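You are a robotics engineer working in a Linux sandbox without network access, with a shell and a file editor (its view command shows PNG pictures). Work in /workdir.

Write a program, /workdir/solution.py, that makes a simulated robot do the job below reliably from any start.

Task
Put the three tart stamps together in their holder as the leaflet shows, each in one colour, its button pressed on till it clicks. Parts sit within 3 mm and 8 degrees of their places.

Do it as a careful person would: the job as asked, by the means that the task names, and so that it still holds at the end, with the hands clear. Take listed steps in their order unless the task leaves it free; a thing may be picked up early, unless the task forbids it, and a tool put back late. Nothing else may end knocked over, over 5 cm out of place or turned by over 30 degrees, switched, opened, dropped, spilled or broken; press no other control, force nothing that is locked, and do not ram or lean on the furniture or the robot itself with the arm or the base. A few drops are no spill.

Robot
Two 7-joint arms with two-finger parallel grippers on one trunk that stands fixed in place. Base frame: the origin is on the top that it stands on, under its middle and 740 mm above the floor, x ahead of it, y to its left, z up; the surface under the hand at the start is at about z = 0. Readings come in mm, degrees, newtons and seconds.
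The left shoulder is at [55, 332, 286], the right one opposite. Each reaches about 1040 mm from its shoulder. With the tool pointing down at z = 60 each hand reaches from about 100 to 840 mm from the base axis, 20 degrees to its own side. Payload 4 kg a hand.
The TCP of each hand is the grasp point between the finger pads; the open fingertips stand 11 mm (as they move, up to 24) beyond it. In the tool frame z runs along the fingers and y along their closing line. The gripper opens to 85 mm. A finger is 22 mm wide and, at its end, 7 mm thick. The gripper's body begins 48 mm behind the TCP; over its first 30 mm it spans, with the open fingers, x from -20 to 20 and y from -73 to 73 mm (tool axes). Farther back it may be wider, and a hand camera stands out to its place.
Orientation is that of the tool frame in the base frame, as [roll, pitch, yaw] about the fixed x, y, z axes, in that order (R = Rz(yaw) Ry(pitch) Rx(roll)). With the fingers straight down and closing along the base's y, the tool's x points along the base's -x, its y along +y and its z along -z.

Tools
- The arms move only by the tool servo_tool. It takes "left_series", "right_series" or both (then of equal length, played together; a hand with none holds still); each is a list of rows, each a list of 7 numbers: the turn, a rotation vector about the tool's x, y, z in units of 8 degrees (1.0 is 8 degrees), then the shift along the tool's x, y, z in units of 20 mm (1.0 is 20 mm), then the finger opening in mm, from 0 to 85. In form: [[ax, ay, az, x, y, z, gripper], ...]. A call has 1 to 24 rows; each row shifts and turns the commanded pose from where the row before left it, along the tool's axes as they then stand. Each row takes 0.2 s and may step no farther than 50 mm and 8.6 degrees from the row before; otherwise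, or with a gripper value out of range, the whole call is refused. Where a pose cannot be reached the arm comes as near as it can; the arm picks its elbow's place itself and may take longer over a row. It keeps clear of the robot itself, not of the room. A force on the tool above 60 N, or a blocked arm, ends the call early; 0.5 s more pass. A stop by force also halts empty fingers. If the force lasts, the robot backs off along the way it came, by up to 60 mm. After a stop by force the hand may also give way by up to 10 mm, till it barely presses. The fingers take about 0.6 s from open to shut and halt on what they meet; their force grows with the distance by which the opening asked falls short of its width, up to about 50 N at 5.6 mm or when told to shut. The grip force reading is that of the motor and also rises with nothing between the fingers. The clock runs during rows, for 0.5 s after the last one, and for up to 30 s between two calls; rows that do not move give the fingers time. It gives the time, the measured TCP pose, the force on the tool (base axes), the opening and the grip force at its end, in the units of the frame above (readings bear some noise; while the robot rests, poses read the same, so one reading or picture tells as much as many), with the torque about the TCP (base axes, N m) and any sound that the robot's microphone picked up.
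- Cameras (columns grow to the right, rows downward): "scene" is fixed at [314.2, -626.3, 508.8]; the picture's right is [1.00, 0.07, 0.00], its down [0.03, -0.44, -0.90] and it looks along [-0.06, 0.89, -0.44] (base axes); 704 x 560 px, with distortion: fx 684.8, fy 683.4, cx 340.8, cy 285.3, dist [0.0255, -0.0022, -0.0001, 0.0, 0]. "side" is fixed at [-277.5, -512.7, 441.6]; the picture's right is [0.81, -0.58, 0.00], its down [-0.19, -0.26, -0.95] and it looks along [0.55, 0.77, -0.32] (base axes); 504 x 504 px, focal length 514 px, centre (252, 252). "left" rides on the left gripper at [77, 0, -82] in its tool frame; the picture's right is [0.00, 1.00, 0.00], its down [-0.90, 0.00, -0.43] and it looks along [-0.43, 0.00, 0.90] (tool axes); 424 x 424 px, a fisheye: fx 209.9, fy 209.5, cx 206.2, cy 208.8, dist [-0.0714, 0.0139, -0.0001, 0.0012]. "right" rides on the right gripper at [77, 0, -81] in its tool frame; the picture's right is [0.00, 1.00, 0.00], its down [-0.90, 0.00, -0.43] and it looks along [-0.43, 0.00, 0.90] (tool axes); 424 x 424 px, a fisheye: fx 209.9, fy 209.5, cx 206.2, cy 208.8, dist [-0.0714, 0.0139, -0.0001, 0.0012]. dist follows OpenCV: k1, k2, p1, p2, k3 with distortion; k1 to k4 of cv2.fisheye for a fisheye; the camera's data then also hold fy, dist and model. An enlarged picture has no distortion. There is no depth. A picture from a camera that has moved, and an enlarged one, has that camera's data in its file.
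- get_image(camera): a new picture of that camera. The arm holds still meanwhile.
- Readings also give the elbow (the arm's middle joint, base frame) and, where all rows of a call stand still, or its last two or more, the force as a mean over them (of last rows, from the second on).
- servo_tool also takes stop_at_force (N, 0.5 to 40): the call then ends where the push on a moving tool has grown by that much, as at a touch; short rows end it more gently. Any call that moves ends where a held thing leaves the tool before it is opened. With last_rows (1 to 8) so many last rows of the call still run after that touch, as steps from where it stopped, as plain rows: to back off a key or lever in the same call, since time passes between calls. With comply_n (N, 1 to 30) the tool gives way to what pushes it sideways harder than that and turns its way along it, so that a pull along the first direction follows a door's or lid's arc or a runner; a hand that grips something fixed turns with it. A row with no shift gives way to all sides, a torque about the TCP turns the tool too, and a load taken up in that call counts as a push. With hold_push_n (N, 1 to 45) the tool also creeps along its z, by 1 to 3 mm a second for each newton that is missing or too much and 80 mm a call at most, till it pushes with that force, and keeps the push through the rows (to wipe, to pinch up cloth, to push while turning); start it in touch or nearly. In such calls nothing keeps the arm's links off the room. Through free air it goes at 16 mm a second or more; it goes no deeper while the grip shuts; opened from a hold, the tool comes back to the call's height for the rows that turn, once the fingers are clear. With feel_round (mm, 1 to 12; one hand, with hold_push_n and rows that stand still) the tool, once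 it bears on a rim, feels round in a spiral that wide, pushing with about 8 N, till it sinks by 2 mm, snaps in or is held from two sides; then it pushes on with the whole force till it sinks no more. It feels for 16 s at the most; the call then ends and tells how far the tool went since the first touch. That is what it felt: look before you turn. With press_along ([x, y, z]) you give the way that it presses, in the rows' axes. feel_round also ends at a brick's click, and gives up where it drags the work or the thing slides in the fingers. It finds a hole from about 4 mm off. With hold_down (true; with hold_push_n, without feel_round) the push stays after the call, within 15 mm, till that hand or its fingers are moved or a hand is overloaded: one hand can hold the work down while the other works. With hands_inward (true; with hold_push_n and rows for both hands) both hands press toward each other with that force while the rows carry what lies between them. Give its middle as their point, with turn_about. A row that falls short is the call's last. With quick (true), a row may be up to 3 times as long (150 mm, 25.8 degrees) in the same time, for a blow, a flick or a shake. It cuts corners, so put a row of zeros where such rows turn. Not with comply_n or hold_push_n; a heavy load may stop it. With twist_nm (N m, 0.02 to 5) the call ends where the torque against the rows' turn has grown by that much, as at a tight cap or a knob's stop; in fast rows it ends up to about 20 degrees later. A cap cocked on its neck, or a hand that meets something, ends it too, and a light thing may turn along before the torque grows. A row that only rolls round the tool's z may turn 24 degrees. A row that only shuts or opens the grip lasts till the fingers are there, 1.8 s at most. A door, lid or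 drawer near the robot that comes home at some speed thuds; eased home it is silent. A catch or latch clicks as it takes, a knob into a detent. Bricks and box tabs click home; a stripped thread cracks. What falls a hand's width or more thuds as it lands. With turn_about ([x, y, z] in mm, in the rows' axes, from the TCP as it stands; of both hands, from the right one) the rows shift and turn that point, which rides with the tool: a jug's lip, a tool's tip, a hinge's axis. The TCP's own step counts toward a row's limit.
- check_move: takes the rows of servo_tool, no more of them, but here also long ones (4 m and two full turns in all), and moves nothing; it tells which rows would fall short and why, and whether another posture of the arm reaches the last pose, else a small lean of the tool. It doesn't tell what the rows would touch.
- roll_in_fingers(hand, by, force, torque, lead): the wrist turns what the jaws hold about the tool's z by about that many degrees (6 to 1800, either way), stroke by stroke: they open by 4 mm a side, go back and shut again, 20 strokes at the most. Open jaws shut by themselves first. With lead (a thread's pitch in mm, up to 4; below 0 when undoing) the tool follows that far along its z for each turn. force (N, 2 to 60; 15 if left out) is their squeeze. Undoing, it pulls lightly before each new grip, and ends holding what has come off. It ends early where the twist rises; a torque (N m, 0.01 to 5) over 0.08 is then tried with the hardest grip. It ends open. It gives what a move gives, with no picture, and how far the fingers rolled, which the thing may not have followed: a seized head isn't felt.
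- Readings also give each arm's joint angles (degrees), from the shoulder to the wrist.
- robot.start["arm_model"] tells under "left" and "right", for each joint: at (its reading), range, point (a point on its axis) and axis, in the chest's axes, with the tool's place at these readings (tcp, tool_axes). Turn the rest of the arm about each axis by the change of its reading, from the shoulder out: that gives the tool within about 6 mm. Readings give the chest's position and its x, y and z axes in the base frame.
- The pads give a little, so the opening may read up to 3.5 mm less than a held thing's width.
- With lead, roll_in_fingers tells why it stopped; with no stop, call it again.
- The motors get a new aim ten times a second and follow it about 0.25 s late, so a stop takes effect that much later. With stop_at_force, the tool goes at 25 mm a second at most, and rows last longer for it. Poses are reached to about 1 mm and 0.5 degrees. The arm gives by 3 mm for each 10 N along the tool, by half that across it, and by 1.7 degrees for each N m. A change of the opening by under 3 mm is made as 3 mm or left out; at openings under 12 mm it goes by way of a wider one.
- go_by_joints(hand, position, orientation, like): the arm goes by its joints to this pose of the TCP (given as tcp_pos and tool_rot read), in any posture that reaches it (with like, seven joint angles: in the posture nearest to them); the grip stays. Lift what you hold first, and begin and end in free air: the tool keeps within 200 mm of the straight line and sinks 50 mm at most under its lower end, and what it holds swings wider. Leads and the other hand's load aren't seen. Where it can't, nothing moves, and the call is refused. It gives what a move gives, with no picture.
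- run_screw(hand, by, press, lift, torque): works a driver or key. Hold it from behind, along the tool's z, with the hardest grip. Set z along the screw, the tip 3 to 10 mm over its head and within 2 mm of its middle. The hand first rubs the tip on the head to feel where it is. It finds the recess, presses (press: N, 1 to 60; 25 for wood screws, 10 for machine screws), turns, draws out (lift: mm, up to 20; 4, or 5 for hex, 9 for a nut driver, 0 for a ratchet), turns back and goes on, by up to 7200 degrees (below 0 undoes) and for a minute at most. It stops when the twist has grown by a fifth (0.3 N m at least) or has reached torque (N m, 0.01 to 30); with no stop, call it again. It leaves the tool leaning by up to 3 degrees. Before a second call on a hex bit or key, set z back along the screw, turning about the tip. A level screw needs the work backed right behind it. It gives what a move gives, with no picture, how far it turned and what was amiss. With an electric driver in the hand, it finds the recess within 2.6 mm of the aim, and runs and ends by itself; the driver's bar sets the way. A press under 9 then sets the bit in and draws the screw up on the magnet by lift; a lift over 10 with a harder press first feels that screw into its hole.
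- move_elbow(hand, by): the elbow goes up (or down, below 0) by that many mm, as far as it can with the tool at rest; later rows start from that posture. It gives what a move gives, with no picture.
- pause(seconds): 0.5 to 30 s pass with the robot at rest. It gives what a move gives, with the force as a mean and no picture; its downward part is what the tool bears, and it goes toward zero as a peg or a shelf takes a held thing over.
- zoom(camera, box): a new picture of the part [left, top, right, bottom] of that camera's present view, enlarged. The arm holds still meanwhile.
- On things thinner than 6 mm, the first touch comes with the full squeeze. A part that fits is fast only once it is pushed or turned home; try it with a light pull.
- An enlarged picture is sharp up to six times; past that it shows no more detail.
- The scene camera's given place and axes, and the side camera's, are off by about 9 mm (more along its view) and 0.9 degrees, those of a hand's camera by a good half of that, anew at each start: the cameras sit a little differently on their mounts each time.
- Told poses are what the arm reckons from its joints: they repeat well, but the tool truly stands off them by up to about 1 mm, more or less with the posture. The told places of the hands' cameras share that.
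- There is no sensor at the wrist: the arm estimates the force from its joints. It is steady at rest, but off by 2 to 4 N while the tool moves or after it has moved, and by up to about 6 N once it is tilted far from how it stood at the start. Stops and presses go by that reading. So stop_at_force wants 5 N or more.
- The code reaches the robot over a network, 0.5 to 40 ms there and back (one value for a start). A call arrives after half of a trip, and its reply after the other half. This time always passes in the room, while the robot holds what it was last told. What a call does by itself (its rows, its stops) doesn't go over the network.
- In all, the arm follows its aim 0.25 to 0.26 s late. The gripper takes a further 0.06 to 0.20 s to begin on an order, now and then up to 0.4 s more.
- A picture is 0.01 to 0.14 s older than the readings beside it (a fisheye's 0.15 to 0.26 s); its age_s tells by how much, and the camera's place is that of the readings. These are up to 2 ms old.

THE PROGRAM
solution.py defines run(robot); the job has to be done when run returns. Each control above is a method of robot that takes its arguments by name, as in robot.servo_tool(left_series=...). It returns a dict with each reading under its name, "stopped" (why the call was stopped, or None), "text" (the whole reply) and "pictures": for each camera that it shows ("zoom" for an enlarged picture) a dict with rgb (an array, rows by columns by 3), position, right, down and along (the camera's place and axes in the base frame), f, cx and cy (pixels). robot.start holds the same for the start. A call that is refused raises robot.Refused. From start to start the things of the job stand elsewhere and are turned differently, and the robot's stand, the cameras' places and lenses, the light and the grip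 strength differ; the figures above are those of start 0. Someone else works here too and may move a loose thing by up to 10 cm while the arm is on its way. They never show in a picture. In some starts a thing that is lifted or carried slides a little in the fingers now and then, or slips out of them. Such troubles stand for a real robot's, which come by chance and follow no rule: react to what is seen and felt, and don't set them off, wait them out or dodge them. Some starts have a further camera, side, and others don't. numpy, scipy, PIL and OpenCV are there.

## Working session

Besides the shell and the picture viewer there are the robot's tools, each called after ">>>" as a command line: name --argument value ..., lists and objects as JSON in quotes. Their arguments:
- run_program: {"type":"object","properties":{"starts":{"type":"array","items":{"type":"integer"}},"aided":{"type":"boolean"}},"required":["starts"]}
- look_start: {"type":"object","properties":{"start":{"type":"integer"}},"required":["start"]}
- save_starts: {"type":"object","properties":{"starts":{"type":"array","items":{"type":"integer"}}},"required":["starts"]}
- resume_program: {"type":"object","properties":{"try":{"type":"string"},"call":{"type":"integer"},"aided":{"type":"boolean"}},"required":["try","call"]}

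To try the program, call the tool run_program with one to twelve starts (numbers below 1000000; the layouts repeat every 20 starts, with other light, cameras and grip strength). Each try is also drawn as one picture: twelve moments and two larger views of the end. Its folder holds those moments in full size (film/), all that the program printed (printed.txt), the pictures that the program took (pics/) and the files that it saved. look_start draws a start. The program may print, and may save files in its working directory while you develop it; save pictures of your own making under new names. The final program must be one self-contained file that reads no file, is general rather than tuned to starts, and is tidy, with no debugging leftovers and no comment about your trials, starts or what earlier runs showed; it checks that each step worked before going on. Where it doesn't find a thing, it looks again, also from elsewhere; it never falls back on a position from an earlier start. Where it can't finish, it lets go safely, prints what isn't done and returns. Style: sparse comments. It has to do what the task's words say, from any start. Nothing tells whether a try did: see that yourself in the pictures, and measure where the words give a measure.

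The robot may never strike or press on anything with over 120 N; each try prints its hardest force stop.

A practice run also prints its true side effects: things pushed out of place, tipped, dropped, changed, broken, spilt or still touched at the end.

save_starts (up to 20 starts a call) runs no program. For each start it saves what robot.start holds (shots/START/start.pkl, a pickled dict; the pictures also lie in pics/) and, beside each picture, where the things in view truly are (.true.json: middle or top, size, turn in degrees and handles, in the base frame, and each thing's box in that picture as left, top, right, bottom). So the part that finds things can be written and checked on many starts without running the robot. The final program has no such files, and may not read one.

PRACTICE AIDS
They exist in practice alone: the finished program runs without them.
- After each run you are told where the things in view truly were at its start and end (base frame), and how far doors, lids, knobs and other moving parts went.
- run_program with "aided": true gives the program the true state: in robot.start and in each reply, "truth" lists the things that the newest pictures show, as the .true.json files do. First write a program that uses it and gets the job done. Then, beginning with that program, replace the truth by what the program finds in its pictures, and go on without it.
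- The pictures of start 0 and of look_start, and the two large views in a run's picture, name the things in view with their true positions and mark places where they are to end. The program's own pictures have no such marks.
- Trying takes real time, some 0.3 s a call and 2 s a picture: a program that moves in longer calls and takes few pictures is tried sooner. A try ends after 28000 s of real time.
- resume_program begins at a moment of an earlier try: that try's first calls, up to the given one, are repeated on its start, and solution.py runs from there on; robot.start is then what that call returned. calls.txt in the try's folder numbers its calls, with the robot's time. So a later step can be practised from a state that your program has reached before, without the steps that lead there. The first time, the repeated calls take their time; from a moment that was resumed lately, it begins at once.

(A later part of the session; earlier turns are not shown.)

```bash
cd /workdir; cat > dev/base1.py <<'E'
import numpy as np, cv2, pickle
from scipy.spatial.transform import Rotation
np.set_printoptions(precision=2,suppress=True,linewidth=170)
def rot(axis,deg): return Rotation.from_euler(axis,deg,degrees=True).as_matrix()
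def frame(pos=(0,0,0),R=None):
    T=np.eye(4); T[:3,3]=pos
    if R is not None: T[:3,:3]=R
    return T
def apply(T,P): return np.asarray(P,float)@T[:3,:3].T+T[:3,3]
def tool(pos,heading,lean=0): return frame(pos,rot('z',heading)@rot('y',-lean)@np.diag([1.,-1,-1]))
def shifted(T,d): return frame(d)@T
class Arm:
    def __init__(s,robot,side,cut=-120):
        s.robot,s.side,s.cut=robot,side,cut; s.reply=robot.start; s.aim=s.pose; s.opening=85.
        pic=robot.start['pictures'][side]; s.lens=pic
        s.mount=np.linalg.inv(s.pose)@frame(pic['position'],Rotation.from_matrix(np.c_[pic['right'],pic['down'],pic['along']]).as_matrix())
    @property
    def pose(s): return frame(s.reply[s.side+'_tcp_pos'],rot('xyz',s.reply[s.side+'_tool_rot']))
    def heading(s,T): return (np.degrees(np.arctan2(T[0,1],-T[1,1]))-s.cut)%360+s.cut
    def between(s,A,B,step,turn=8):
        a,b=s.heading(A),s.heading(B)
        Ra=rot('z',-a)@A[:3,:3]; rest=Rotation.from_matrix(Ra.T@rot('z',-b)@B[:3,:3]).as_rotvec()
        n=int(np.ceil(max(np.linalg.norm(B[:3,3]-A[:3,3])/step,(abs(b-a)+np.degrees(np.linalg.norm(rest)))/turn,1)))
        return [frame(A[:3,3]+t*(B[:3,3]-A[:3,3]),rot('z',a+t*(b-a))@Ra@Rotation.from_rotvec(t*rest).as_matrix()) for t in np.arange(1,n+1)/n]
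    def rows(s,poses):
        out=[];A=s.aim
        for B in poses:
            D=np.linalg.inv(A)@B; out.append([*(Rotation.from_matrix(D[:3,:3]).as_rotvec(degrees=True)/8).tolist(),*(D[:3,3]/20).tolist(),float(s.opening)]); A=B
        return out
    def move(s,*goals,step=30,rest=3,**kw):
        poses=[];A=s.aim
        for B in goals: poses+=s.between(A,B,step); A=B
        poses+=[A]*rest
        for i in range(0,len(poses),24):
            s.reply=s.robot.servo_tool(**{s.side+'_series':s.rows(poses[i:i+24])},**kw); s.aim=poses[i:i+24][-1]
            extra=[l for l in s.reply['text'].split('\n') if not l.startswith(('left_','right_','chest','time','right joints','left joints'))]
            if extra: print('   !!',extra)
            if s.reply['stopped'] or 'out of reach' in s.reply['text']:
                s.aim=s.pose; break
        r=s.reply; print('t',r['time'],'goal',A[:3,3],'err',s.pose[:3,3]-A[:3,3],'F',r[s.side+'_contact_force'],'w',r[s.side+'_width'],r[s.side+'_gripper_force'],'j7',r[s.side+'_joint angles'][6])
        return not r['stopped']
    def grip(s,w):
        s.opening=w; s.move(rest=3)
    def zoom(s,P,name=None):
        d=apply(np.linalg.inv(s.pose@s.mount),P); r=np.hypot(d[:,0],d[:,1])+1e-9; t=np.arctan2(r,d[:,2]); k=s.lens['dist']
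        t=t*np.polyval([*k[::-1],1],t*t); uv=d[:,:2]*(t/r)[:,None]*[s.lens['f'],s.lens['fy']]+[s.lens['cx'],s.lens['cy']]
        lo,hi=np.clip(uv.min(0),0,423),np.clip(uv.max(0),1,424)
        return s.box([*lo,*hi],name)
    def box(s,box,name):
        pic=s.robot.zoom(camera=s.side,box=[int(b) for b in box])['pictures']['zoom']
        pic['tool']=s.pose; pic['width']=s.reply[s.side+'_width']; pic['mount']=s.mount
        if name: pickle.dump(pic,open(name+'.pkl','wb')); cv2.imwrite(name+'.png',pic['rgb'][...,::-1])
        return pic
def cube(c,r,z0=None,z1=None):
    z0=c[2]-r if z0 is None else z0; z1=c[2]+r if z1 is None else z1
    return np.array([[c[0]+r*np.cos(a),c[1]+r*np.sin(a),z] for a in np.arange(8)*np.pi/4 for z in(z0,z1)])
def park(robot):
    L=Arm(robot,'left',-90 if robot.start['left_joint angles'][6]<0 else -270)
    R=Arm(robot,'right')
    R.move(shifted(R.aim,[0,0,max(0,330-R.aim[2,3])]),tool([330,-120,340],100),rest=0)
    L.move(shifted(L.aim,[0,0,max(0,380-L.aim[2,3])]),tool([400,300,420],L.heading(L.aim)/2),tool([430,310,520],0,15),tool([500,310,680],0,45),rest=0)
    print(L.reply['left_elbow'],L.reply['left_joint angles'])
    return R
def tip(w): return np.interp(w,[0,14,27,43,60,85],[24.3,24.3,23.7,22.2,19.2,11.2])
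E
cat dev/base1.py > solution.py; cat >> solution.py <<'E'
def run(robot):
    A=park(robot)
    H=np.array([250,140,0.])
    seat={'orange':H+[0,-72,0],'green':H,'yellow':H+[0,72,0]}
    def carry(name,p,hd,lean,w,zt,goal,hd2,zseat,hover,rad):
        # zt: fingertip height over the part's foot
        G=tool([p[0],p[1],zt],hd,lean)@frame([0,0,-tip(w)])
        A.opening=w+14
        up=lambda T,z:shifted(T,[0,0,z-T[2,3]])
        A.move(up(A.aim,170),up(G@frame([0,0,-60]),170),G@frame([0,0,-70]))
        A.zoom(cube([*p,0],rad+8,0,25 if 'pl' not in name else 70),name+'_pre')
        A.move(G@frame([0,0,-25]),rest=0); A.move(G,step=6)
        inh=np.linalg.inv(A.pose)@frame([*p,0])
        A.grip(0)
        A.move(shifted(G,[0,0,10]),step=5)
        A.zoom(cube([*p,0],rad+8,10,35 if 'pl' not in name else 80),name+'_lift')
        P=frame(goal+[0,0,zseat],rot('z',hd2-hd))@frame([-p[0],-p[1],0])@G
        A.move(up(A.aim,170),up(P,170),shifted(P,[0,0,hover+25]))
        A.zoom(cube(goal,30,12,zseat+hover+55),name+'_hover')
        A.move(shifted(P,[0,0,hover]),step=10)
        A.zoom(cube(goal,30,zseat,zseat+hover+30),name+'_hover2')
        if 'bu' in name:
            for k in range(14):
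                A.move(shifted(A.aim,[0,0,-2]),step=1,rest=2); print('      z rel',A.pose[2,3]-P[2,3])
                if A.reply['right_contact_force'][2]>45 or 'click' in A.reply['text']: break
            A.move(shifted(A.aim,[0,0,-2]),step=1,rest=2); print('      z rel',A.pose[2,3]-P[2,3])
            A.move(shifted(A.pose,[0,0,0]))
        else:
            if hover>20: A.move(shifted(P,[0,0,12]),step=4,rest=0,stop_at_force=8)
            A.move(shifted(P,[0,0,-5]),step=1,rest=0,stop_at_force=8); print('      z rel',A.pose[2,3]-P[2,3])
            A.move(rest=3)
        A.grip(w+12)
        A.move(A.aim@frame([0,0,-75]),step=15)
        A.zoom(cube(goal,32,12,95),name+'_done')
    carry('ypl',[226,303],90,20,8,32,seat['yellow'],60,12,10,20)
    carry('gpl',[319,389],70,35,8,32,seat['green'],70+13,12,10,26)
    carry('opl',[326,109],60,0,8,32,seat['orange'],60+34,12,10,22)
    carry('ysh',[151,51],90,0,43,8,seat['yellow'],90,16,70,22)
    carry('gsh',[330,-63],88,0,43,8,seat['green'],90,16,70,31)
    carry('osh',[402,-106],83,0,43,8,seat['orange'],90,16,70,25)
    carry('sp0',[113,132],60,0,14,3,seat['yellow'],90,50,36,8)
    carry('sp1',[419,256],60,20,14,3,seat['green'],30,50,36,8)
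    carry('ybu',[159,260],100,20,27,5,seat['yellow'],90,72,13,14)
    carry('gbu',[338,196],90,0,27,5,seat['green'],90,72,13,14)
    A.zoom(cube(H,110,0,95),'end')
E
```

```text
(no output)
```

>>> run_program --starts '[0]' --aided true

```text
start 0: the program ran to its end; ended at 294 s after 198 calls; force stops 0; side effects: none; picture: runs/008_start0/film.png
truly, at the start (base frame, mm): yellow stamp plunger middle [226.0, 303.0, 34.0], turned -106.0 degrees; yellow stamp shell middle [151.0, 51.0, 17.0], turned 164.0 degrees; stamp spring middle [419.0, 256.0, 11.0], turned 87.0 degrees; green stamp plunger middle [319.0, 389.0, 34.0], turned 167.0 degrees; green stamp shell middle [330.0, -63.0, 17.0], turned -92.0 degrees; stamp spring middle [80.0, 60.0, 11.0], turned 15.0 degrees; orange stamp plunger middle [326.0, 109.0, 34.0], turned 176.0 degrees; orange stamp shell middle [402.0, -106.0, 17.0], turned -37.0 degrees; stamp spring middle [113.0, 132.0, 11.0], turned -28.0 degrees; yellow stamp button middle [159.0, 260.0, 10.0], turned 113.0 degrees; green stamp button middle [338.0, 196.0, 10.0], turned -6.0 degrees; orange stamp button middle [335.0, 53.0, 10.0], turned 125.0 degrees; tart stamp leaflet middle [560.0, 87.0, 133.0], turned -92.0 degrees; brass thumb nut middle [320.0, -147.0, 9.0], turned -90.0 degrees; bearing block middle [230.0, -154.0, 15.0], turned -90.0 degrees; brass thumb nut middle [320.0, -205.0, 9.0], turned -90.0 degrees
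truly, at the end (base frame, mm): yellow stamp plunger middle [250.0, 213.0, 46.0], turned -135.0 degrees; yellow stamp shell middle [251.0, 213.0, 33.0], turned 163.0 degrees; stamp spring middle [250.0, 140.0, 61.0], turned 57.0 degrees; green stamp plunger middle [250.0, 140.0, 46.0], turned 180.0 degrees; green stamp shell middle [251.0, 140.0, 33.0], turned -90.0 degrees; stamp spring middle [80.0, 60.0, 11.0], turned 15.0 degrees; orange stamp plunger middle [251.0, 68.0, 46.0], turned -150.0 degrees; orange stamp shell middle [251.0, 68.0, 33.0], turned -30.0 degrees; stamp spring middle [251.0, 213.0, 61.0], turned 1.0 degrees; yellow stamp button middle [250.0, 213.0, 83.0], turned 103.0 degrees; green stamp button middle [250.0, 140.0, 83.0], turned -3.0 degrees; orange stamp button middle [335.0, 53.0, 10.0], turned 125.0 degrees; tart stamp leaflet middle [560.0, 87.0, 133.0], turned -92.0 degrees; bearing block middle [230.0, -154.0, 15.0], turned -90.0 degrees; brass thumb nut middle [320.0, -147.0, 9.0], turned -90.0 degrees; bearing block middle [230.0, -206.0, 15.0], turned -90.0 degrees
 65 N', 'stops so far: 1']
t 276.6 goal [250.  140.  101.7] err [-0.2  1.7  7.4] F [-2.0, -2.2, 14.3] w 27.6 49.5 j7 15.9
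      z rel 8.399999999999991
   !! ['hardest press of base, trunk or arm so far: 65 N', 'stops so far: 1']
t 277.9 goal [250.  140.   99.7] err [-0.1  1.8  9.3] F [-2.6, -3.3, 18.0] w 27.6 49.7 j7 15.9
      z rel 8.299999999999997
   !! ['hardest press of base, trunk or arm so far: 65 N', 'stops so far: 1']
t 279.3 goal [250.  140.   97.7] err [-0.3  1.9 11.2] F [-2.0, -4.0, 21.4] w 27.6 49.9 j7 15.7
      z rel 8.200000000000003
   !! ['hardest press of base, trunk or arm so far: 65 N', 'stops so far: 1']
t 280.6 goal [250.  140.   95.7] err [-0.1  2.1 13.2] F [-3.4, -5.5, 25.4] w 27.6 49.6 j7 15.8
      z rel 8.200000000000003
   !! ['hardest press of base, trunk or arm so far: 65 N', 'stops so far: 1']
t 281.9 goal [250.  140.   93.7] err [-0.3  2.2 15.1] F [-2.8, -6.6, 28.7] w 27.6 50.2 j7 15.7
      z rel 8.099999999999994
   !! ['hardest press of base, trunk or arm so far: 65 N', 'stops so far: 1']
t 283.2 goal [250.  140.   91.7] err [-0.1  3.1 16.7] F [-3.1, -6.6, 31.1] w 27.6 50.0 j7 15.7
      z rel 7.700000000000003
   !! ['hardest press of base, trunk or arm so far: 65 N', 'stops so far: 1']
t 284.6 goal [250.  140.   89.7] err [ 0.   3.4 18.4] F [-4.0, -5.5, 32.4] w 27.6 49.9 j7 15.8
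      z rel 7.3999999999999915
   !! ['hardest press of base, trunk or arm so far: 65 N', 'stops so far: 1']
t 285.9 goal [250.  140.   87.7] err [ 0.2  3.4 13.6] F [-0.3, -3.8, 23.7] w 27.6 49.6 j7 15.6
      z rel 0.5999999999999943
   !! ['heard: snap', 'hardest press of base, trunk or arm so far: 65 N', 'stops so far: 1']
t 287.2 goal [250.  140.   85.7] err [ 0.2  4.6 15. ] F [0.6, -3.7, 25.0] w 27.6 50.1 j7 15.5
      z rel 0.0
   !! ['hardest press of base, trunk or arm so far: 65 N', 'stops so far: 1']
t 288.6 goal [250.  140.   83.7] err [ 0.2  4.4 16.9] F [0.4, -3.4, 27.3] w 27.6 50.0 j7 15.6
      z rel -0.10000000000000853
   !! ['hardest press of base, trunk or arm so far: 65 N', 'stops so far: 1']
t 289.9 goal [250.2 144.4 100.6] err [-0.3  1.4  1.4] F [1.4, -0.4, 1.6] w 27.6 50.1 j7 16.6
   !! ['hardest press of base, trunk or arm so far: 65 N', 'stops so far: 1']
t 291.4 goal [250.2 144.4 100.6] err [-0.3  1.3  1.4] F [2.1, -0.8, 0.7] w 38.9 0.1 j7 16.6
   !! ['hardest press of base, trunk or arm so far: 65 N', 'stops so far: 1']
t 293.5 goal [249.81 143.35 175.59] err [-0.51  1.45  1.51] F [0.6, 0.0, -0.7] w 38.9 0.1 j7 17.3
```

```bash
cd /workdir; cd runs/008*; cat printed.txt | cut -c1-260 | sed 's/  */ /g'
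```

```text
t 3.0 goal [ 330. -120. 340.] err [-0.5 0.2 -0.8] F [-0.3, 2.0, 3.9] w 85.1 0.1 j7 63.5
 !! ['the left upper arm leant on something, up to 66 N', 'hardest press of base, trunk or arm so far: 65 N', 'stops so far: 1', 'stopped in row 6 (left hand): the arm was blocked (upper arm on something outside); the commanded pose is now the measured one']
t 9.9 goal [500. 310. 680.] err [ -71.5 -7.2 -154.5] F [1.8, -0.9, 0.9] w 85.1 0.0 j7 -25.8
[94.2, 438.0, 691.0] [-65.6, 16.3, -101.0, 67.8, 26.4, 100.5, -25.8]
 !! ['the left upper arm leant on something, up to 17 N', 'hardest press of base, trunk or arm so far: 65 N', 'stops so far: 1']
 !! ['the left upper arm leant on something, up to 13 N', 'hardest press of base, trunk or arm so far: 65 N', 'stops so far: 1']
t 16.0 goal [226. 270.75 120.61] err [-0.9 0.15 0.59] F [-0.6, -0.3, 1.4] w 22.1 0.1 j7 31.1
 !! ['the left upper arm leant on something, up to 16 N', 'hardest press of base, trunk or arm so far: 65 N', 'stops so far: 1']
t 16.9 goal [226. 286.14 78.33] err [-1.9 1.26 1.07] F [1.3, -0.5, 3.0] w 22.1 0.1 j7 31.2
 !! ['the left upper arm leant on something, up to 16 N', 'hardest press of base, trunk or arm so far: 65 N', 'stops so far: 1']
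t 19.1 goal [226. 294.69 54.83] err [-1.8 0.61 0.27] F [-0.6, -0.3, 3.4] w 22.1 0.1 j7 31.3
 !! ['the left upper arm leant on something, up to 14 N', 'hardest press of base, trunk or arm so far: 65 N', 'stops so far: 1']
t 20.6 goal [226. 294.69 54.83] err [-1.8 0.61 0.37] F [-0.4, -0.4, 3.4] w 8.1 50.2 j7 31.3
 !! ['the left upper arm leant on something, up to 15 N', 'hardest press of base, trunk or arm so far: 65 N', 'stops so far: 1']
t 22.1 goal [226. 294.69 64.83] err [-2.3 0.01 0.47] F [-0.2, 0.5, 0.3] w 8.1 49.8 j7 31.0
 !! ['the left upper arm leant on something, up to 17 N', 'hardest press of base, trunk or arm so far: 65 N', 'stops so far: 1']
t 25.5 goal [245.84 204.8 101.83] err [-1.24 0.4 0.17] F [-1.8, 0.5, 2.1] w 8.1 49.8 j7 1.2
 !! ['the left upper arm leant on something, up to 14 N', 'hardest press of base, trunk or arm so far: 65 N', 'stops so far: 1']
t 27.3 goal [245.84 204.8 76.83] err [-1.24 -0.1 0.47] F [-0.2, 0.6, 2.8] w 8.1 49.9 j7 1.9
 !! ['the left upper arm leant on something, up to 15 N', 'hardest press of base, trunk or arm so far: 65 N', 'stops so far: 1', "stopped in row 15 (right hand): the force on the tool changed by as much as was asked; the commanded pose now lies on the row's 
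t 31.1 goal [245.84 204.8 61.83] err [-1.24 0.6 5.37] F [0.1, -1.9, 3.3] w 8.1 49.5 j7 2.0
 z rel 0.36546931490242685
 !! ['the left upper arm leant on something, up to 4 N', 'hardest press of base, trunk or arm so far: 65 N', 'stops so far: 1']
t 32.2 goal [244.6 205.4 67.2] err [0.1 0.1 0. ] F [0.1, -1.5, 2.9] w 8.1 49.7 j7 2.1
 !! ['the left upper arm leant on something, up to 5 N', 'hardest press of base, trunk or arm so far: 65 N', 'stops so far: 1']
t 33.5 goal [244.6 205.4 67.2] err [0.1 0.1 0.1] F [0.2, -1.5, 2.7] w 20.5 0.0 j7 2.1
 !! ['the left upper arm leant on something, up to 7 N', 'hardest press of base, trunk or arm so far: 65 N', 'stops so far: 1']
t 35.6 goal [231.88 182.84 137.59] err [0.12 0.16 0.11] F [0.1, -1.2, 0.3] w 20.5 0.0 j7 -1.1
 !! ['the left upper arm leant on something, up to 8 N', 'hardest press of base, trunk or arm so far: 65 N', 'stops so far: 1']
t 39.0 goal [300.5 338.17 109.25] err [ 0.9 0.03 -0.35] F [-0.1, -2.9, 3.6] w 20.5 0.0 j7 12.8
 !! ['the left upper arm leant on something, up to 6 N', 'hardest press of base, trunk or arm so far: 65 N', 'stops so far: 1']
t 40.0 goal [309.33 362.43 72.38] err [ 0.07 0.37 -1.28] F [-0.2, -3.2, 0.9] w 20.5 0.1 j7 12.6
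 !! ['the left upper arm leant on something, up to 6 N', 'hardest press of base, trunk or arm so far: 65 N', 'stops so far: 1']
t 42.1 goal [314.23 375.9 51.91] err [ 0.57 0.2 -1.01] F [0.2, -0.3, 1.2] w 20.5 0.1 j7 12.5
 !! ['the left upper arm leant on something, up to 5 N', 'hardest press of base, trunk or arm so far: 65 N', 'stops so far: 1']
t 43.6 goal [314.23 375.9 51.91] err [ 0.57 0.2 -0.91] F [0.4, -0.3, 1.1] w 8.1 49.5 j7 12.5
 !! ['the left upper arm leant on something, up to 6 N', 'hardest press of base, trunk or arm so far: 65 N', 'stops so far: 1']
t 45.2 goal [314.23 375.9 61.91] err [ 0.57 -0.2 -0.81] F [-0.5, -1.3, -1.8] w 8.1 49.2 j7 12.3
 !! ['the left upper arm leant on something, up to 10 N', 'hardest press of base, trunk or arm so far: 65 N', 'stops so far: 1']
t 49.5 goal [248.3 126.17 98.91] err [-0.3 -0.07 0.09] F [0.2, -2.4, 2.6] w 8.1 50.3 j7 38.3
 !! ['the left upper arm leant on something, up to 5 N', 'hardest press of base, trunk or arm so far: 65 N', 'stops so far: 1']
t 51.3 goal [248.3 126.17 73.91] err [-0.9 0.53 0.19] F [0.9, -1.6, 1.4] w 8.1 49.7 j7 40.8
 !! ['the left upper arm leant on something, up to 5 N', 'hardest press of base, trunk or arm so far: 65 N', 'stops so far: 1', "stopped in row 13 (right hand): the force on the tool changed by as much as was asked; the commanded pose now lies on the row's l
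t 54.6 goal [248.3 126.17 58.91] err [-0.6 0.13 7.19] F [0.3, -0.3, 2.5] w 8.1 50.3 j7 40.9
 z rel 2.1946053237774947
 !! ['hardest press of base, trunk or arm so far: 65 N', 'stops so far: 1']
t 55.7 goal [247.7 126.3 66.1] err [-0.2 -0.1 0.7] F [0.0, 0.8, 3.4] w 8.1 49.6 j7 40.8
 !! ['hardest press of base, trunk or arm so far: 65 N', 'stops so far: 1']
t 57.2 goal [247.7 126.3 66.1] err [ 0.3 -0.6 0. ] F [0.2, -0.3, 0.7] w 19.6 0.1 j7 40.7
 !! ['the left upper arm leant on something, up to 6 N', 'hardest press of base, trunk or arm so far: 65 N', 'stops so far: 1']
t 59.4 goal [242.44 83.28 127.31] err [ 0.26 -0.48 -0.01] F [1.1, -0.9, -0.8] w 19.6 0.1 j7 38.2
 !! ['the left upper arm leant on something, up to 7 N', 'hardest press of base, trunk or arm so far: 65 N', 'stops so far: 1']
t 62.9 goal [326. 109. 126.3] err [ 0.1 -0.9 -0.1] F [-0.5, 1.3, 4.3] w 22.3 0.1 j7 0.7
 !! ['the left upper arm leant on something, up to 5 N', 'hardest press of base, trunk or arm so far: 65 N', 'stops so far: 1']
t 63.9 goal [326. 109. 81.3] err [-0.2 -0.9 -0.8] F [-0.1, -0.5, 1.4] w 22.3 0.1 j7 0.5
 !! ['hardest press of base, trunk or arm so far: 65 N', 'stops so far: 1']
t 66.0 goal [326. 109. 56.3] err [ 0.3 -1. 0.3] F [0.4, 1.1, 2.9] w 22.3 0.0 j7 0.5
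 !! ['hardest press of base, trunk or arm so far: 65 N', 'stops so far: 1']
t 67.6 goal [326. 109. 56.3] err [ 0.3 -1.1 0.3] F [0.5, 1.2, 3.0] w 8.1 49.7 j7 0.5
 !! ['hardest press of base, trunk or arm so far: 65 N', 'stops so far: 1']
t 69.1 goal [326. 109. 66.3] err [ 0.2 -1.1 -0.3] F [0.8, 0.0, -0.7] w 8.1 50.3 j7 0.5
 !! ['the left upper arm leant on something, up to 5 N', 'hardest press of base, trunk or arm so far: 65 N', 'stops so far: 1']
t 72.7 goal [250. 68. 103.3] err [0. 0. 0.5] F [0.4, 0.8, 3.5] w 8.1 49.6 j7 23.2
 !! ['hardest press of base, trunk or arm so far: 65 N', 'stops so far: 1']
t 74.4 goal [250. 68. 78.3] err [ 0.1 -1. 0.9] F [1.1, 0.0, 1.1] w 8.1 49.3 j7 22.7
 !! ['hardest press of base, trunk or arm so far: 65 N', 'stops so far: 1', "stopped in row 15 (right hand): the force on the tool changed by as much as was asked; the commanded pose now lies on the row's line, as far along as the tool got"]
t 78.0 goal [250. 68. 63.3] err [-0.1 -0.6 5.1] F [0.3, -1.1, 2.8] w 8.1 50.0 j7 22.4
 z rel 0.10000000000000853
 !! ['hardest press of base, trunk or arm so far: 65 N', 'stops so far: 1']
t 79.1 goal [249.9 67.4 68.4] err [-0.1 0. 0. ] F [0.7, -1.0, 2.5] w 8.1 50.3 j7 22.3
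 !! ['hardest press of base, trunk or arm so far: 65 N', 'stops so far: 1']
t 80.4 goal [249.9 67.4 68.4] err [-0.1 0. 0. ] F [0.7, -1.0, 2.2] w 20.5 0.1 j7 22.3
 !! ['hardest press of base, trunk or arm so far: 65 N', 'stops so far: 1']
t 82.7 goal [250.12 68.07 143.4 ] err [-0.22 -0.37 0.4 ] F [0.0, 1.9, 0.3] w 20.5 0.0 j7 23.6
 !! ['hardest press of base, trunk or arm so far: 65 N', 'stops so far: 1']
t 85.5 goal [151. 51. 100.2] err [ 0.1 0.5 -0.3] F [-0.7, -0.6, 1.7] w 57.5 0.1 j7 5.6
 !! ['hardest press of base, trunk or arm so far: 65 N', 'stops so far: 1']
t 86.5 goal [151. 51. 55.2] err [-0.2 0.1 -0.4] F [0.7, -0.4, 2.5] w 57.5 0.1 j7 4.0
 !! ['hardest press of base, trunk or arm so far: 65 N', 'stops so far: 1']
t 88.6 goal [151. 51. 30.2] err [0. 0.7 0.1] F [0.6, 2.5, 3.6] w 57.5 0.1 j7 3.2
 !! ['hardest press of base, trunk or arm so far: 65 N', 'stops so far: 1']
t 90.2 goal [151. 51. 30.2] err [0. 0.8 0.2] F [0.7, 2.6, 3.6] w 42.8 49.4 j7 3.2
 !! ['hardest press of base, trunk or arm so far: 65 N', 'stops so far: 1']
t 91.9 goal [151. 51. 40.2] err [-0.4 0.4 -0.1] F [-0.7, 0.3, -0.8] w 42.8 49.2 j7 3.4
 !! ['hardest press of base, trunk or arm so far: 65 N', 'stops so far: 1']
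t 95.7 goal [250. 212. 141.2] err [ 0.5 -0.2 0.3] F [-0.5, 0.5, 1.7] w 42.8 49.3 j7 14.1
 !! ['hardest press of base, trunk or arm so far: 65 N', 'stops so far: 1']
t 97.4 goal [250. 212. 116.2] err [0.2 0.3 0.4] F [0.3, -0.7, 2.3] w 42.8 49.7 j7 13.7
 !! ['hardest press of base, trunk or arm so far: 65 N', 'stops so far: 1']
t 101.0 goal [250. 212. 58.2] err [ 0. 0.2 -0.3] F [-1.2, 0.8, 2.3] w 42.8 49.0 j7 13.9
 !! ['hardest press of base, trunk or arm so far: 65 N', 'stops so far: 1', "stopped in row 17 (right hand): the force on the tool changed by as much as was asked; the commanded pose now lies on the row's line, as far along as the tool got"]
t 104.9 goal [250. 212. 41.2] err [0.3 1. 5.3] F [0.3, 0.1, 4.0] w 42.8 49.8 j7 13.8
 z rel 0.29999999999999716
 !! ['hardest press of base, trunk or arm so far: 65 N', 'stops so far: 1']
t 106.1 goal [250.3 213. 46.5] err [-0.3 -0.9 0.1] F [0.6, 0.3, 3.8] w 42.8 49.8 j7 13.8
 !! ['hardest press of base, trunk or arm so far: 65 N', 'stops so far: 1']
t 107.4 goal [250.3 213. 46.5] err [-0.3 -0.9 0.1] F [0.6, 0.4, 3.7] w 54.7 0.1 j7 13.8
 !! ['hardest press of base, trunk or arm so far: 65 N', 'stops so far: 1']
t 109.7 goal [250.3 212.87 121.5 ] err [-0.3 -1.17 0.4 ] F [-0.9, 1.8, -0.1] w 54.7 0.0 j7 14.3
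 !! ['hardest press of base, trunk or arm so far: 65 N', 'stops so far: 1']
t 113.9 goal [330. -63. 100.2] err [-0.4 -1.3 -0.5] F [0.8, 0.7, 3.4] w 58.0 0.0 j7 37.6
 !! ['hardest press of base, trunk or arm so far: 65 N', 'stops so far: 1']
t 114.9 goal [330. -63. 55.2] err [-0.1 -1.1 -0.8] F [1.6, -0.2, 1.8] w 58.0 0.0 j7 36.3
 !! ['hardest press of base, trunk or arm so far: 65 N', 'stops so far: 1']
t 117.0 goal [330. -63. 30.2] err [ 0.6 -0.7 -0.8] F [1.2, -0.2, 2.0] w 58.0 0.1 j7 35.5
 !! ['hardest press of base, trunk or arm so far: 65 N', 'stops so far: 1']
t 118.5 goal [330. -63. 30.2] err [ 0.6 -0.6 -0.7] F [1.0, -0.2, 1.5] w 43.2 49.4 j7 35.6
 !! ['hardest press of base, trunk or arm so far: 65 N', 'stops so far: 1']
t 120.3 goal [330. -63. 40.2] err [-0.1 -0.9 -0.8] F [-0.3, 0.3, -0.6] w 43.2 50.0 j7 35.7
 !! ['hardest press of base, trunk or arm so far: 65 N', 'stops so far: 1']
t 124.2 goal [250. 140. 141.2] err [ 0.4 -0.7 -0.5] F [0.2, 1.0, 0.7] w 43.2 49.8 j7 16.4
 !! ['hardest press of base, trunk or arm so far: 65 N', 'stops so far: 1']
t 126.0 goal [250. 140. 116.2] err [ 0.2 -1.2 -0.2] F [1.4, -1.1, 4.0] w 43.2 49.8 j7 15.8
 !! ['hardest press of base, trunk or arm so far: 65 N', 'stops so far: 1']
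t 129.8 goal [250. 140. 58.2] err [-0.4 -0.9 -0.8] F [-0.8, -1.6, 1.7] w 43.2 49.5 j7 14.7
 !! ['hardest press of base, trunk or arm so far: 65 N', 'stops so far: 1', "stopped in row 11 (right hand): the force on the tool changed by as much as was asked; the commanded pose now lies on the row's line, as far along as the tool got"]
t 132.6 goal [250. 140. 41.2] err [ 0. -0.4 10.5] F [-0.4, -0.8, 2.8] w 43.2 50.4 j7 14.6
 z rel 5.5
 !! ['hardest press of base, trunk or arm so far: 65 N', 'stops so far: 1']
t 133.7 goal [250. 139.6 51.7] err [-0.1 -0.2 0. ] F [-0.5, -1.1, 2.3] w 43.2 49.8 j7 14.6
 !! ['hardest press of base, trunk or arm so far: 65 N', 'stops so far: 1']
t 135.2 goal [250. 139.6 51.7] err [-0.2 -0.2 0. ] F [-0.6, -0.9, 2.2] w 55.2 0.0 j7 14.6
 !! ['hardest press of base, trunk or arm so far: 65 N', 'stops so far: 1']
t 137.3 goal [250.13 139.34 126.7 ] err [-0.03 -0.54 0.1 ] F [-0.8, 0.7, -0.3] w 55.2 0.0 j7 15.6
 !! ['hardest press of base, trunk or arm so far: 65 N', 'stops so far: 1']
t 141.5 goal [ 402. -106. 100.2] err [-1.1 -0.5 0.8] F [0.2, -0.4, 2.9] w 58.0 0.1 j7 44.7
 !! ['hardest press of base, trunk or arm so far: 65 N', 'stops so far: 1']
t 142.5 goal [ 402. -106. 55.2] err [-0.6 -1.1 0.5] F [0.4, -1.9, 2.8] w 58.0 0.0 j7 43.7
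 !! ['hardest press of base, trunk or arm so far: 65 N', 'stops so far: 1']
t 144.6 goal [ 402. -106. 30.2] err [-0.3 -0.6 0.7] F [-0.1, -1.1, 0.9] w 58.0 0.0 j7 43.1
 !! ['hardest press of base, trunk or arm so far: 65 N', 'stops so far: 1']
t 146.2 goal [ 402. -106. 30.2] err [-0.2 -0.5 0.8] F [-0.1, -1.2, 1.2] w 43.2 49.4 j7 43.1
 !! ['hardest press of base, trunk or arm so far: 65 N', 'stops so far: 1']
t 147.9 goal [ 402. -106. 40.2] err [-0.6 -0.8 0.8] F [-2.3, -3.5, -1.3] w 43.2 49.7 j7 43.2
 !! ['hardest press of base, trunk or arm so far: 65 N', 'stops so far: 1']
t 151.9 goal [250. 68. 141.2] err [-0.3 -0.1 -0.2] F [0.6, 0.1, 1.5] w 43.2 49.4 j7 18.1
 !! ['hardest press of base, trunk or arm so far: 65 N', 'stops so far: 1']
t 153.6 goal [250. 68. 116.2] err [ 0. -0.3 0. ] F [-0.2, 1.2, 1.7] w 43.2 50.1 j7 17.4
 !! ['hardest press of base, trunk or arm so far: 65 N', 'stops so far: 1']
t 157.2 goal [250. 68. 58.2] err [-0.9 -1. -0.7] F [-1.2, -0.4, 1.8] w 43.2 50.0 j7 15.7
 !! ['hardest press of base, trunk or arm so far: 65 N', 'stops so far: 1', "stopped in row 11 (right hand): the force on the tool changed by as much as was asked; the commanded pose now lies on the row's line, as far along as the tool got"]
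t 159.9 goal [250. 68. 41.2] err [-0.2 0.5 11.3] F [-1.4, -0.1, 2.9] w 43.2 49.5 j7 15.6
 z rel 6.300000000000004
 !! ['hardest press of base, trunk or arm so far: 65 N', 'stops so far: 1']
t 161.1 goal [249.8 68.5 52.5] err [-0.1 -1.4 0. ] F [-1.2, 0.5, 2.0] w 43.2 49.9 j7 15.7
 !! ['hardest press of base, trunk or arm so far: 65 N', 'stops so far: 1']
t 162.4 goal [249.8 68.5 52.5] err [-0.1 -1.3 -0.1] F [-1.0, 0.5, 2.3] w 55.2 0.0 j7 15.5
 !! ['hardest press of base, trunk or arm so far: 65 N', 'stops so far: 1']
t 164.7 goal [249.67 68.37 127.5 ] err [ 0.23 -0.17 0. ] F [-0.8, -0.6, 0.5] w 55.2 0.0 j7 17.2
 !! ['hardest press of base, trunk or arm so far: 65 N', 'stops so far: 1']
t 168.1 goal [113. 132. 97.3] err [-0.1 -1.2 -0.2] F [-0.9, -1.2, 2.5] w 28.1 0.1 j7 -28.0
 !! ['hardest press of base, trunk or arm so far: 65 N', 'stops so far: 1']
t 169.1 goal [113. 132. 52.3] err [ 0. -0.3 0.1] F [-1.0, -2.1, 3.7] w 28.1 0.0 j7 -28.7
 !! ['hardest press of base, trunk or arm so far: 65 N', 'stops so far: 1']
t 171.2 goal [113. 132. 27.3] err [-0.2 -1.2 -0.2] F [-0.3, 1.4, 2.5] w 28.1 0.1 j7 -29.1
 !! ['hardest press of base, trunk or arm so far: 65 N', 'stops so far: 1']
t 172.8 goal [113. 132. 27.3] err [-0.2 -1.2 0. ] F [-0.1, 1.5, 2.9] w 13.6 49.4 j7 -29.1
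 !! ['hardest press of base, trunk or arm so far: 65 N', 'stops so far: 1']
t 174.3 goal [113. 132. 37.3] err [-0.4 -1.1 -0.3] F [-1.0, 0.8, 0.8] w 13.6 50.1 j7 -29.0
 !! ['hardest press of base, trunk or arm so far: 65 N', 'stops so far: 1']
t 178.1 goal [250. 212. 138.3] err [ 0. -1.2 -0.7] F [0.5, -1.9, 1.5] w 13.6 50.2 j7 12.5
 !! ['hardest press of base, trunk or arm so far: 65 N', 'stops so far: 1']
t 179.8 goal [250. 212. 113.3] err [-0.3 -0.6 -0.5] F [0.9, -0.2, 1.9] w 13.6 49.8 j7 12.1
 !! ['hardest press of base, trunk or arm so far: 65 N', 'stops so far: 1', "stopped in row 6 (right hand): the force on the tool changed by as much as was asked; the commanded pose now lies on the row's line, as far along as the tool got"]
t 181.7 goal [250. 212. 89.3] err [ 0.4 0. 10.4] F [1.4, 1.6, 3.3] w 13.6 49.5 j7 12.0
 !! ['hardest press of base, trunk or arm so far: 65 N', 'stops so far: 1', "stopped in row 7 (right hand): the force on the tool changed by as much as was asked; the commanded pose now lies on the row's line, as far along as the tool got"]
t 183.7 goal [250. 212. 72.3] err [-0.3 -1. 26.5] F [0.1, 2.2, 2.9] w 13.6 49.8 j7 11.9
 z rel 21.5
 !! ['hardest press of base, trunk or arm so far: 65 N', 'stops so far: 1']
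t 184.8 goal [249.7 211. 98.8] err [0.5 0.4 0.7] F [0.2, 2.1, 2.9] w 13.6 50.0 j7 11.9
 !! ['hardest press of base, trunk or arm so far: 65 N', 'stops so far: 1']
t 186.3 goal [249.7 211. 98.8] err [0.5 0.4 0.7] F [0.3, 2.2, 2.9] w 26.5 0.0 j7 11.9
 !! ['hardest press of base, trunk or arm so far: 65 N', 'stops so far: 1']
t 188.4 goal [249.7 211.39 173.8 ] err [0.2 0.51 0.2 ] F [0.8, -1.5, 0.8] w 26.5 0.1 j7 12.8
 !! ['hardest press of base, trunk or arm so far: 65 N', 'stops so far: 1']
t 191.8 goal [402.87 228.07 91.61] err [-0.57 0.33 0.39] F [-0.7, -1.5, 3.9] w 26.5 0.0 j7 -2.6
 !! ['hardest press of base, trunk or arm so far: 65 N', 'stops so far: 1']
t 192.8 goal [410.57 241.4 49.33] err [0.43 0.7 0.07] F [-1.3, -1.2, 2.2] w 26.5 0.2 j7 -2.7
 !! ['hardest press of base, trunk or arm so far: 65 N', 'stops so far: 1']
t 194.9 goal [414.84 248.8 25.83] err [0.36 0.6 0.77] F [-0.7, -0.6, 3.6] w 26.5 0.0 j7 -2.8
 !! ['hardest press of base, trunk or arm so far: 65 N', 'stops so far: 1']
t 196.3 goal [414.84 248.8 25.83] err [0.36 0.7 0.77] F [-0.6, -0.3, 3.9] w 13.6 49.8 j7 -2.8
 !! ['hardest press of base, trunk or arm so far: 65 N', 'stops so far: 1']
t 198.0 goal [414.84 248.8 35.83] err [0.06 0.5 0.17] F [1.0, -0.6, 1.2] w 13.6 49.6 j7 -2.8
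 !! ['hardest press of base, trunk or arm so far: 65 N', 'stops so far: 1']
t 202.0 goal [242.8 135.84 136.83] err [-0.2 -0.04 0.87] F [-0.1, 0.5, 2.0] w 13.6 49.5 j7 -55.9
 !! ['hardest press of base, trunk or arm so far: 65 N', 'stops so far: 1']
t 203.8 goal [242.8 135.84 111.83] err [ 0.2 -0.14 0.47] F [0.2, 0.9, 4.1] w 13.6 49.9 j7 -56.9
 !! ['hardest press of base, trunk or arm so far: 65 N', 'stops so far: 1']
t 205.5 goal [242.8 135.84 87.83] err [ 0.6 0.36 -0.33] F [-1.1, -0.1, 3.1] w 13.6 49.4 j7 -57.8
 !! ['hardest press of base, trunk or arm so far: 65 N', 'stops so far: 1', "stopped in row 17 (right hand): the force on the tool changed by as much as was asked; the commanded pose now lies on the row's line, as far along as the tool got"]
t 209.6 goal [242.8 135.84 70.83] err [ 0.3 -0.24 5.77] F [-0.4, -0.8, 3.9] w 13.6 49.7 j7 -58.2
 z rel 0.7654693149024183
 !! ['hardest press of base, trunk or arm so far: 65 N', 'stops so far: 1']
t 210.7 goal [243.1 135.6 76.6] err [0.1 0.1 0. ] F [-0.2, -0.9, 3.4] w 13.6 49.4 j7 -58.2
 !! ['hardest press of base, trunk or arm so far: 65 N', 'stops so far: 1']
t 212.0 goal [243.1 135.6 76.6] err [0.1 0.1 0. ] F [0.0, -0.8, 3.2] w 26.5 0.1 j7 -58.2
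 !! ['hardest press of base, trunk or arm so far: 65 N', 'stops so far: 1']
t 214.1 goal [221.06 122.47 147.08] err [ 0.04 0.63 -0.28] F [-0.3, -0.4, -0.4] w 26.5 0.0 j7 -58.6
 !! ['hardest press of base, trunk or arm so far: 65 N', 'stops so far: 1']
t 217.9 goal [164.56 228.44 93.05] err [ 0.14 1.06 -0.25] F [-0.3, -1.7, 0.9] w 41.2 0.1 j7 14.2
 !! ['hardest press of base, trunk or arm so far: 65 N', 'stops so far: 1']
t 218.9 goal [161.89 243.6 50.76] err [-0.29 1.5 0.14] F [0.6, -0.6, 2.7] w 41.2 0.0 j7 13.1
 !! ['hardest press of base, trunk or arm so far: 65 N', 'stops so far: 1']
t 221.0 goal [160.41 252.02 27.27] err [ 0.29 0.48 -0.57] F [0.4, -2.6, 2.3] w 41.2 0.1 j7 12.6
 !! ['hardest press of base, trunk or arm so far: 65 N', 'stops so far: 1']
t 222.5 goal [160.41 252.02 27.27] err [ 0.39 0.58 -0.37] F [0.6, -2.5, 2.7] w 28.1 49.2 j7 12.6
 !! ['hardest press of base, trunk or arm so far: 65 N', 'stops so far: 1']
t 224.1 goal [160.41 252.02 37.27] err [-0.01 1.08 -0.67] F [1.0, -2.7, -1.7] w 28.1 50.0 j7 12.7
 !! ['hardest press of base, trunk or arm so far: 65 N', 'stops so far: 1']
t 227.4 goal [250. 203.89 137.27] err [ 0.1 0.61 -0.87] F [1.7, -0.8, 2.9] w 28.1 49.6 j7 15.4
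 !! ['hardest press of base, trunk or arm so far: 65 N', 'stops so far: 1']
t 229.2 goal [250. 203.89 112.27] err [-0.1 0.61 -0.77] F [1.5, -1.9, 4.2] w 28.1 49.5 j7 15.0
 !! ['hardest press of base, trunk or arm so far: 65 N', 'stops so far: 1']
t 230.6 goal [250. 203.89 110.27] err [-0.2 0.51 -0.67] F [0.7, -1.1, 5.2] w 28.1 50.2 j7 15.0
 z rel 10.329284887373973
 !! ['hardest press of base, trunk or arm so far: 65 N', 'stops so far: 1']
t 231.9 goal [250. 203.89 108.27] err [-0.2 0.61 0.33] F [0.5, -1.1, 4.2] w 28.1 49.3 j7 15.0
 z rel 9.329284887373973
 !! ['hardest press of base, trunk or arm so far: 65 N', 'stops so far: 1']
t 233.2 goal [250. 203.89 106.27] err [0. 0.71 0.23] F [1.3, -0.2, 3.7] w 28.1 49.9 j7 14.9
 z rel 7.229284887373979
 !! ['hardest press of base, trunk or arm so far: 65 N', 'stops so far: 1']
t 234.6 goal [250. 203.89 104.27] err [-0.1 0.81 0.03] F [-0.1, 0.0, 2.1] w 28.1 49.1 j7 14.9
 z rel 5.029284887373976
 !! ['hardest press of base, trunk or arm so far: 65 N', 'stops so far: 1']
t 235.9 goal [250. 203.89 102.27] err [ 0. 1.01 -0.17] F [0.1, 0.3, 2.8] w 28.1 49.7 j7 14.9
 z rel 2.829284887373973
 !! ['hardest press of base, trunk or arm so far: 65 N', 'stops so far: 1']
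t 237.2 goal [250. 203.89 100.27] err [0.1 1.11 0.63] F [1.3, 0.0, 5.3] w 28.1 49.6 j7 14.8
 z rel 1.6292848873739842
 !! ['hardest press of base, trunk or arm so far: 65 N', 'stops so far: 1']
t 238.6 goal [250. 203.89 98.27] err [0.3 1.31 2.53] F [1.3, -0.5, 7.8] w 28.1 49.5 j7 14.8
 z rel 1.5292848873739757
 !! ['hardest press of base, trunk or arm so far: 65 N', 'stops so far: 1']
t 239.9 goal [250. 203.89 96.27] err [0.5 1.41 4.43] F [0.7, -0.6, 10.7] w 28.1 49.8 j7 14.9
 z rel 1.4292848873739814
 !! ['hardest press of base, trunk or arm so far: 65 N', 'stops so far: 1']
t 241.2 goal [250. 203.89 94.27] err [0.6 2.01 6.13] F [0.7, -1.8, 14.0] w 28.1 50.0 j7 14.8
 z rel 1.1292848873739842
 !! ['hardest press of base, trunk or arm so far: 65 N', 'stops so far: 1']
t 242.5 goal [250. 203.89 92.27] err [0.5 2.21 8.03] F [0.4, -2.2, 15.5] w 28.1 50.3 j7 14.8
 z rel 1.0292848873739757
 !! ['hardest press of base, trunk or arm so far: 65 N', 'stops so far: 1']
t 243.9 goal [250. 203.89 90.27] err [ 0.5 2.51 10.03] F [0.0, -3.3, 18.9] w 28.1 49.6 j7 14.9
 z rel 1.0292848873739757
 !! ['hardest press of base, trunk or arm so far: 65 N', 'stops so far: 1']
t 245.2 goal [250. 203.89 88.27] err [ 0.4 2.91 12.03] F [-1.0, -4.0, 21.9] w 28.1 49.7 j7 14.9
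 z rel 1.0292848873739757
 !! ['hardest press of base, trunk or arm so far: 65 N', 'stops so far: 1']
t 246.5 goal [250. 203.89 86.27] err [ 0.5 2.91 13.83] F [-0.8, -3.3, 21.9] w 28.1 49.3 j7 14.8
 z rel 0.8292848873739729
 !! ['hardest press of base, trunk or arm so far: 65 N', 'stops so far: 1']
t 247.9 goal [250. 203.89 84.27] err [ 0.6 3.71 15.63] F [0.0, -6.3, 27.0] w 28.1 49.8 j7 14.7
 z rel 0.6292848873739842
 !! ['heard: snap', 'hardest press of base, trunk or arm so far: 65 N', 'stops so far: 1']
t 249.2 goal [250. 203.89 82.27] err [ 0.3 3.51 17.23] F [-1.1, -6.9, 28.7] w 28.1 49.7 j7 14.7
 z rel 0.22928488737397856
 !! ['hardest press of base, trunk or arm so far: 65 N', 'stops so far: 1']
t 250.5 goal [250.3 207.4 99.5] err [-0.4 -0.4 0.3] F [0.8, -4.1, 5.5] w 28.1 49.8 j7 14.6
 !! ['hardest press of base, trunk or arm so far: 65 N', 'stops so far: 1']
t 252.1 goal [250.3 207.4 99.5] err [0.4 1.5 1.2] F [-0.7, -0.3, 2.0] w 38.9 0.1 j7 14.3
 !! ['hardest press of base, trunk or arm so far: 65 N', 'stops so far: 1']
t 254.4 goal [249.69 180.77 169.61] err [-0.29 0.83 1.19] F [0.0, 0.4, 0.8] w 38.9 0.0 j7 16.7
 !! ['hardest press of base, trunk or arm so far: 65 N', 'stops so far: 1']
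t 257.1 goal [338. 196. 98.7] err [-0.1 0.4 1.5] F [-0.6, -0.1, 0.8] w 42.1 0.0 j7 23.7
 !! ['hardest press of base, trunk or arm so far: 65 N', 'stops so far: 1']
t 258.0 goal [338. 196. 53.7] err [-0.1 1.1 1.1] F [-0.5, -1.0, 2.6] w 42.1 0.1 j7 23.2
 !! ['hardest press of base, trunk or arm so far: 65 N', 'stops so far: 1']
t 260.2 goal [338. 196. 28.7] err [0.1 0.9 1.2] F [0.7, 0.1, 2.0] w 42.1 0.1 j7 23.0
 !! ['hardest press of base, trunk or arm so far: 65 N', 'stops so far: 1']
t 261.7 goal [338. 196. 28.7] err [0.2 1. 1.5] F [0.8, 0.1, 2.4] w 27.6 50.2 j7 23.0
 !! ['hardest press of base, trunk or arm so far: 65 N', 'stops so far: 1']
t 263.4 goal [338. 196. 38.7] err [0. 0.9 1.7] F [0.7, 0.0, -1.3] w 27.6 50.1 j7 23.1
 !! ['hardest press of base, trunk or arm so far: 65 N', 'stops so far: 1']
t 266.8 goal [250. 140. 138.7] err [-0.2 1.2 1. ] F [-1.2, -0.2, 2.0] w 27.6 50.0 j7 16.3
 !! ['hardest press of base, trunk or arm so far: 65 N', 'stops so far: 1']
t 268.6 goal [250. 140. 113.7] err [-0.1 1.2 1.1] F [-0.1, 0.0, 2.7] w 27.6 49.5 j7 15.9
 !! ['hardest press of base, trunk or arm so far: 65 N', 'stops so far: 1']
t 270.0 goal [250. 140. 111.7] err [0. 1. 1.1] F [-1.1, -1.1, 3.5] w 27.6 49.8 j7 15.9
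 z rel 12.099999999999994
 !! ['hardest press of base, trunk or arm so far: 65 N', 'stops so far: 1']
t 271.3 goal [250. 140. 109.7] err [0. 1.2 0.9] F [-0.9, -1.1, 3.5] w 27.6 50.2 j7 15.9
 z rel 9.899999999999991
 !! ['hardest press of base, trunk or arm so far: 65 N', 'stops so far: 1']
t 272.6 goal [250. 140. 107.7] err [0. 1.5 2.4] F [-1.4, -1.1, 5.8] w 27.6 49.8 j7 15.9
 z rel 9.399999999999991
 !! ['hardest press of base, trunk or arm so far: 65 N', 'stops so far: 1']
t 273.9 goal [250. 140. 105.7] err [0. 2. 4.1] F [-1.7, -1.5, 9.2] w 27.6 49.4 j7 15.8
 z rel 9.099999999999994
 !! ['hardest press of base, trunk or arm so far: 65 N', 'stops so far: 1']
t 275.3 goal [250. 140. 103.7] err [0. 1.9 5.6] F [-1.6, -1.9, 11.1] w 27.6 49.9 j7 15.8
 z rel 8.599999999999994
 !! ['hardest press of base, trunk or arm so far: 65 N', 'stops so far: 1']
t 276.6 goal [250. 140. 101.7] err [-0.2 1.7 7.4] F [-2.0, -2.2, 14.3] w 27.6 49.5 j7 15.9
 z rel 8.399999999999991
 !! ['hardest press of base, trunk or arm so far: 65 N', 'stops so far: 1']
t 277.9 goal [250. 140. 99.7] err [-0.1 1.8 9.3] F [-2.6, -3.3, 18.0] w 27.6 49.7 j7 15.9
 z rel 8.299999999999997
 !! ['hardest press of base, trunk or arm so far: 65 N', 'stops so far: 1']
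t 279.3 goal [250. 140. 97.7] err [-0.3 1.9 11.2] F [-2.0, -4.0, 21.4] w 27.6 49.9 j7 15.7
 z rel 8.200000000000003
 !! ['hardest press of base, trunk or arm so far: 65 N', 'stops so far: 1']
t 280.6 goal [250. 140. 95.7] err [-0.1 2.1 13.2] F [-3.4, -5.5, 25.4] w 27.6 49.6 j7 15.8
 z rel 8.200000000000003
 !! ['hardest press of base, trunk or arm so far: 65 N', 'stops so far: 1']
t 281.9 goal [250. 140. 93.7] err [-0.3 2.2 15.1] F [-2.8, -6.6, 28.7] w 27.6 50.2 j7 15.7
 z rel 8.099999999999994
 !! ['hardest press of base, trunk or arm so far: 65 N', 'stops so far: 1']
t 283.2 goal [250. 140. 91.7] err [-0.1 3.1 16.7] F [-3.1, -6.6, 31.1] w 27.6 50.0 j7 15.7
 z rel 7.700000000000003
 !! ['hardest press of base, trunk or arm so far: 65 N', 'stops so far: 1']
t 284.6 goal [250. 140. 89.7] err [ 0. 3.4 18.4] F [-4.0, -5.5, 32.4] w 27.6 49.9 j7 15.8
 z rel 7.3999999999999915
 !! ['hardest press of base, trunk or arm so far: 65 N', 'stops so far: 1']
t 285.9 goal [250. 140. 87.7] err [ 0.2 3.4 13.6] F [-0.3, -3.8, 23.7] w 27.6 49.6 j7 15.6
 z rel 0.5999999999999943
 !! ['heard: snap', 'hardest press of base, trunk or arm so far: 65 N', 'stops so far: 1']
t 287.2 goal [250. 140. 85.7] err [ 0.2 4.6 15. ] F [0.6, -3.7, 25.0] w 27.6 50.1 j7 15.5
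 z rel 0.0
 !! ['hardest press of base, trunk or arm so far: 65 N', 'stops so far: 1']
t 288.6 goal [250. 140. 83.7] err [ 0.2 4.4 16.9] F [0.4, -3.4, 27.3] w 27.6 50.0 j7 15.6
 z rel -0.10000000000000853
 !! ['hardest press of base, trunk or arm so far: 65 N', 'stops so far: 1']
t 289.9 goal [250.2 144.4 100.6] err [-0.3 1.4 1.4] F [1.4, -0.4, 1.6] w 27.6 50.1 j7 16.6
 !! ['hardest press of base, trunk or arm so far: 65 N', 'stops so far: 1']
t 291.4 goal [250.2 144.4 100.6] err [-0.3 1.3 1.4] F [2.1, -0.8, 0.7] w 38.9 0.1 j7 16.6
 !! ['hardest press of base, trunk or arm so far: 65 N', 'stops so far: 1']
t 293.5 goal [249.81 143.35 175.59] err [-0.51 1.45 1.51] F [0.6, 0.0, -0.7] w 38.9 0.1 j7 17.3
```

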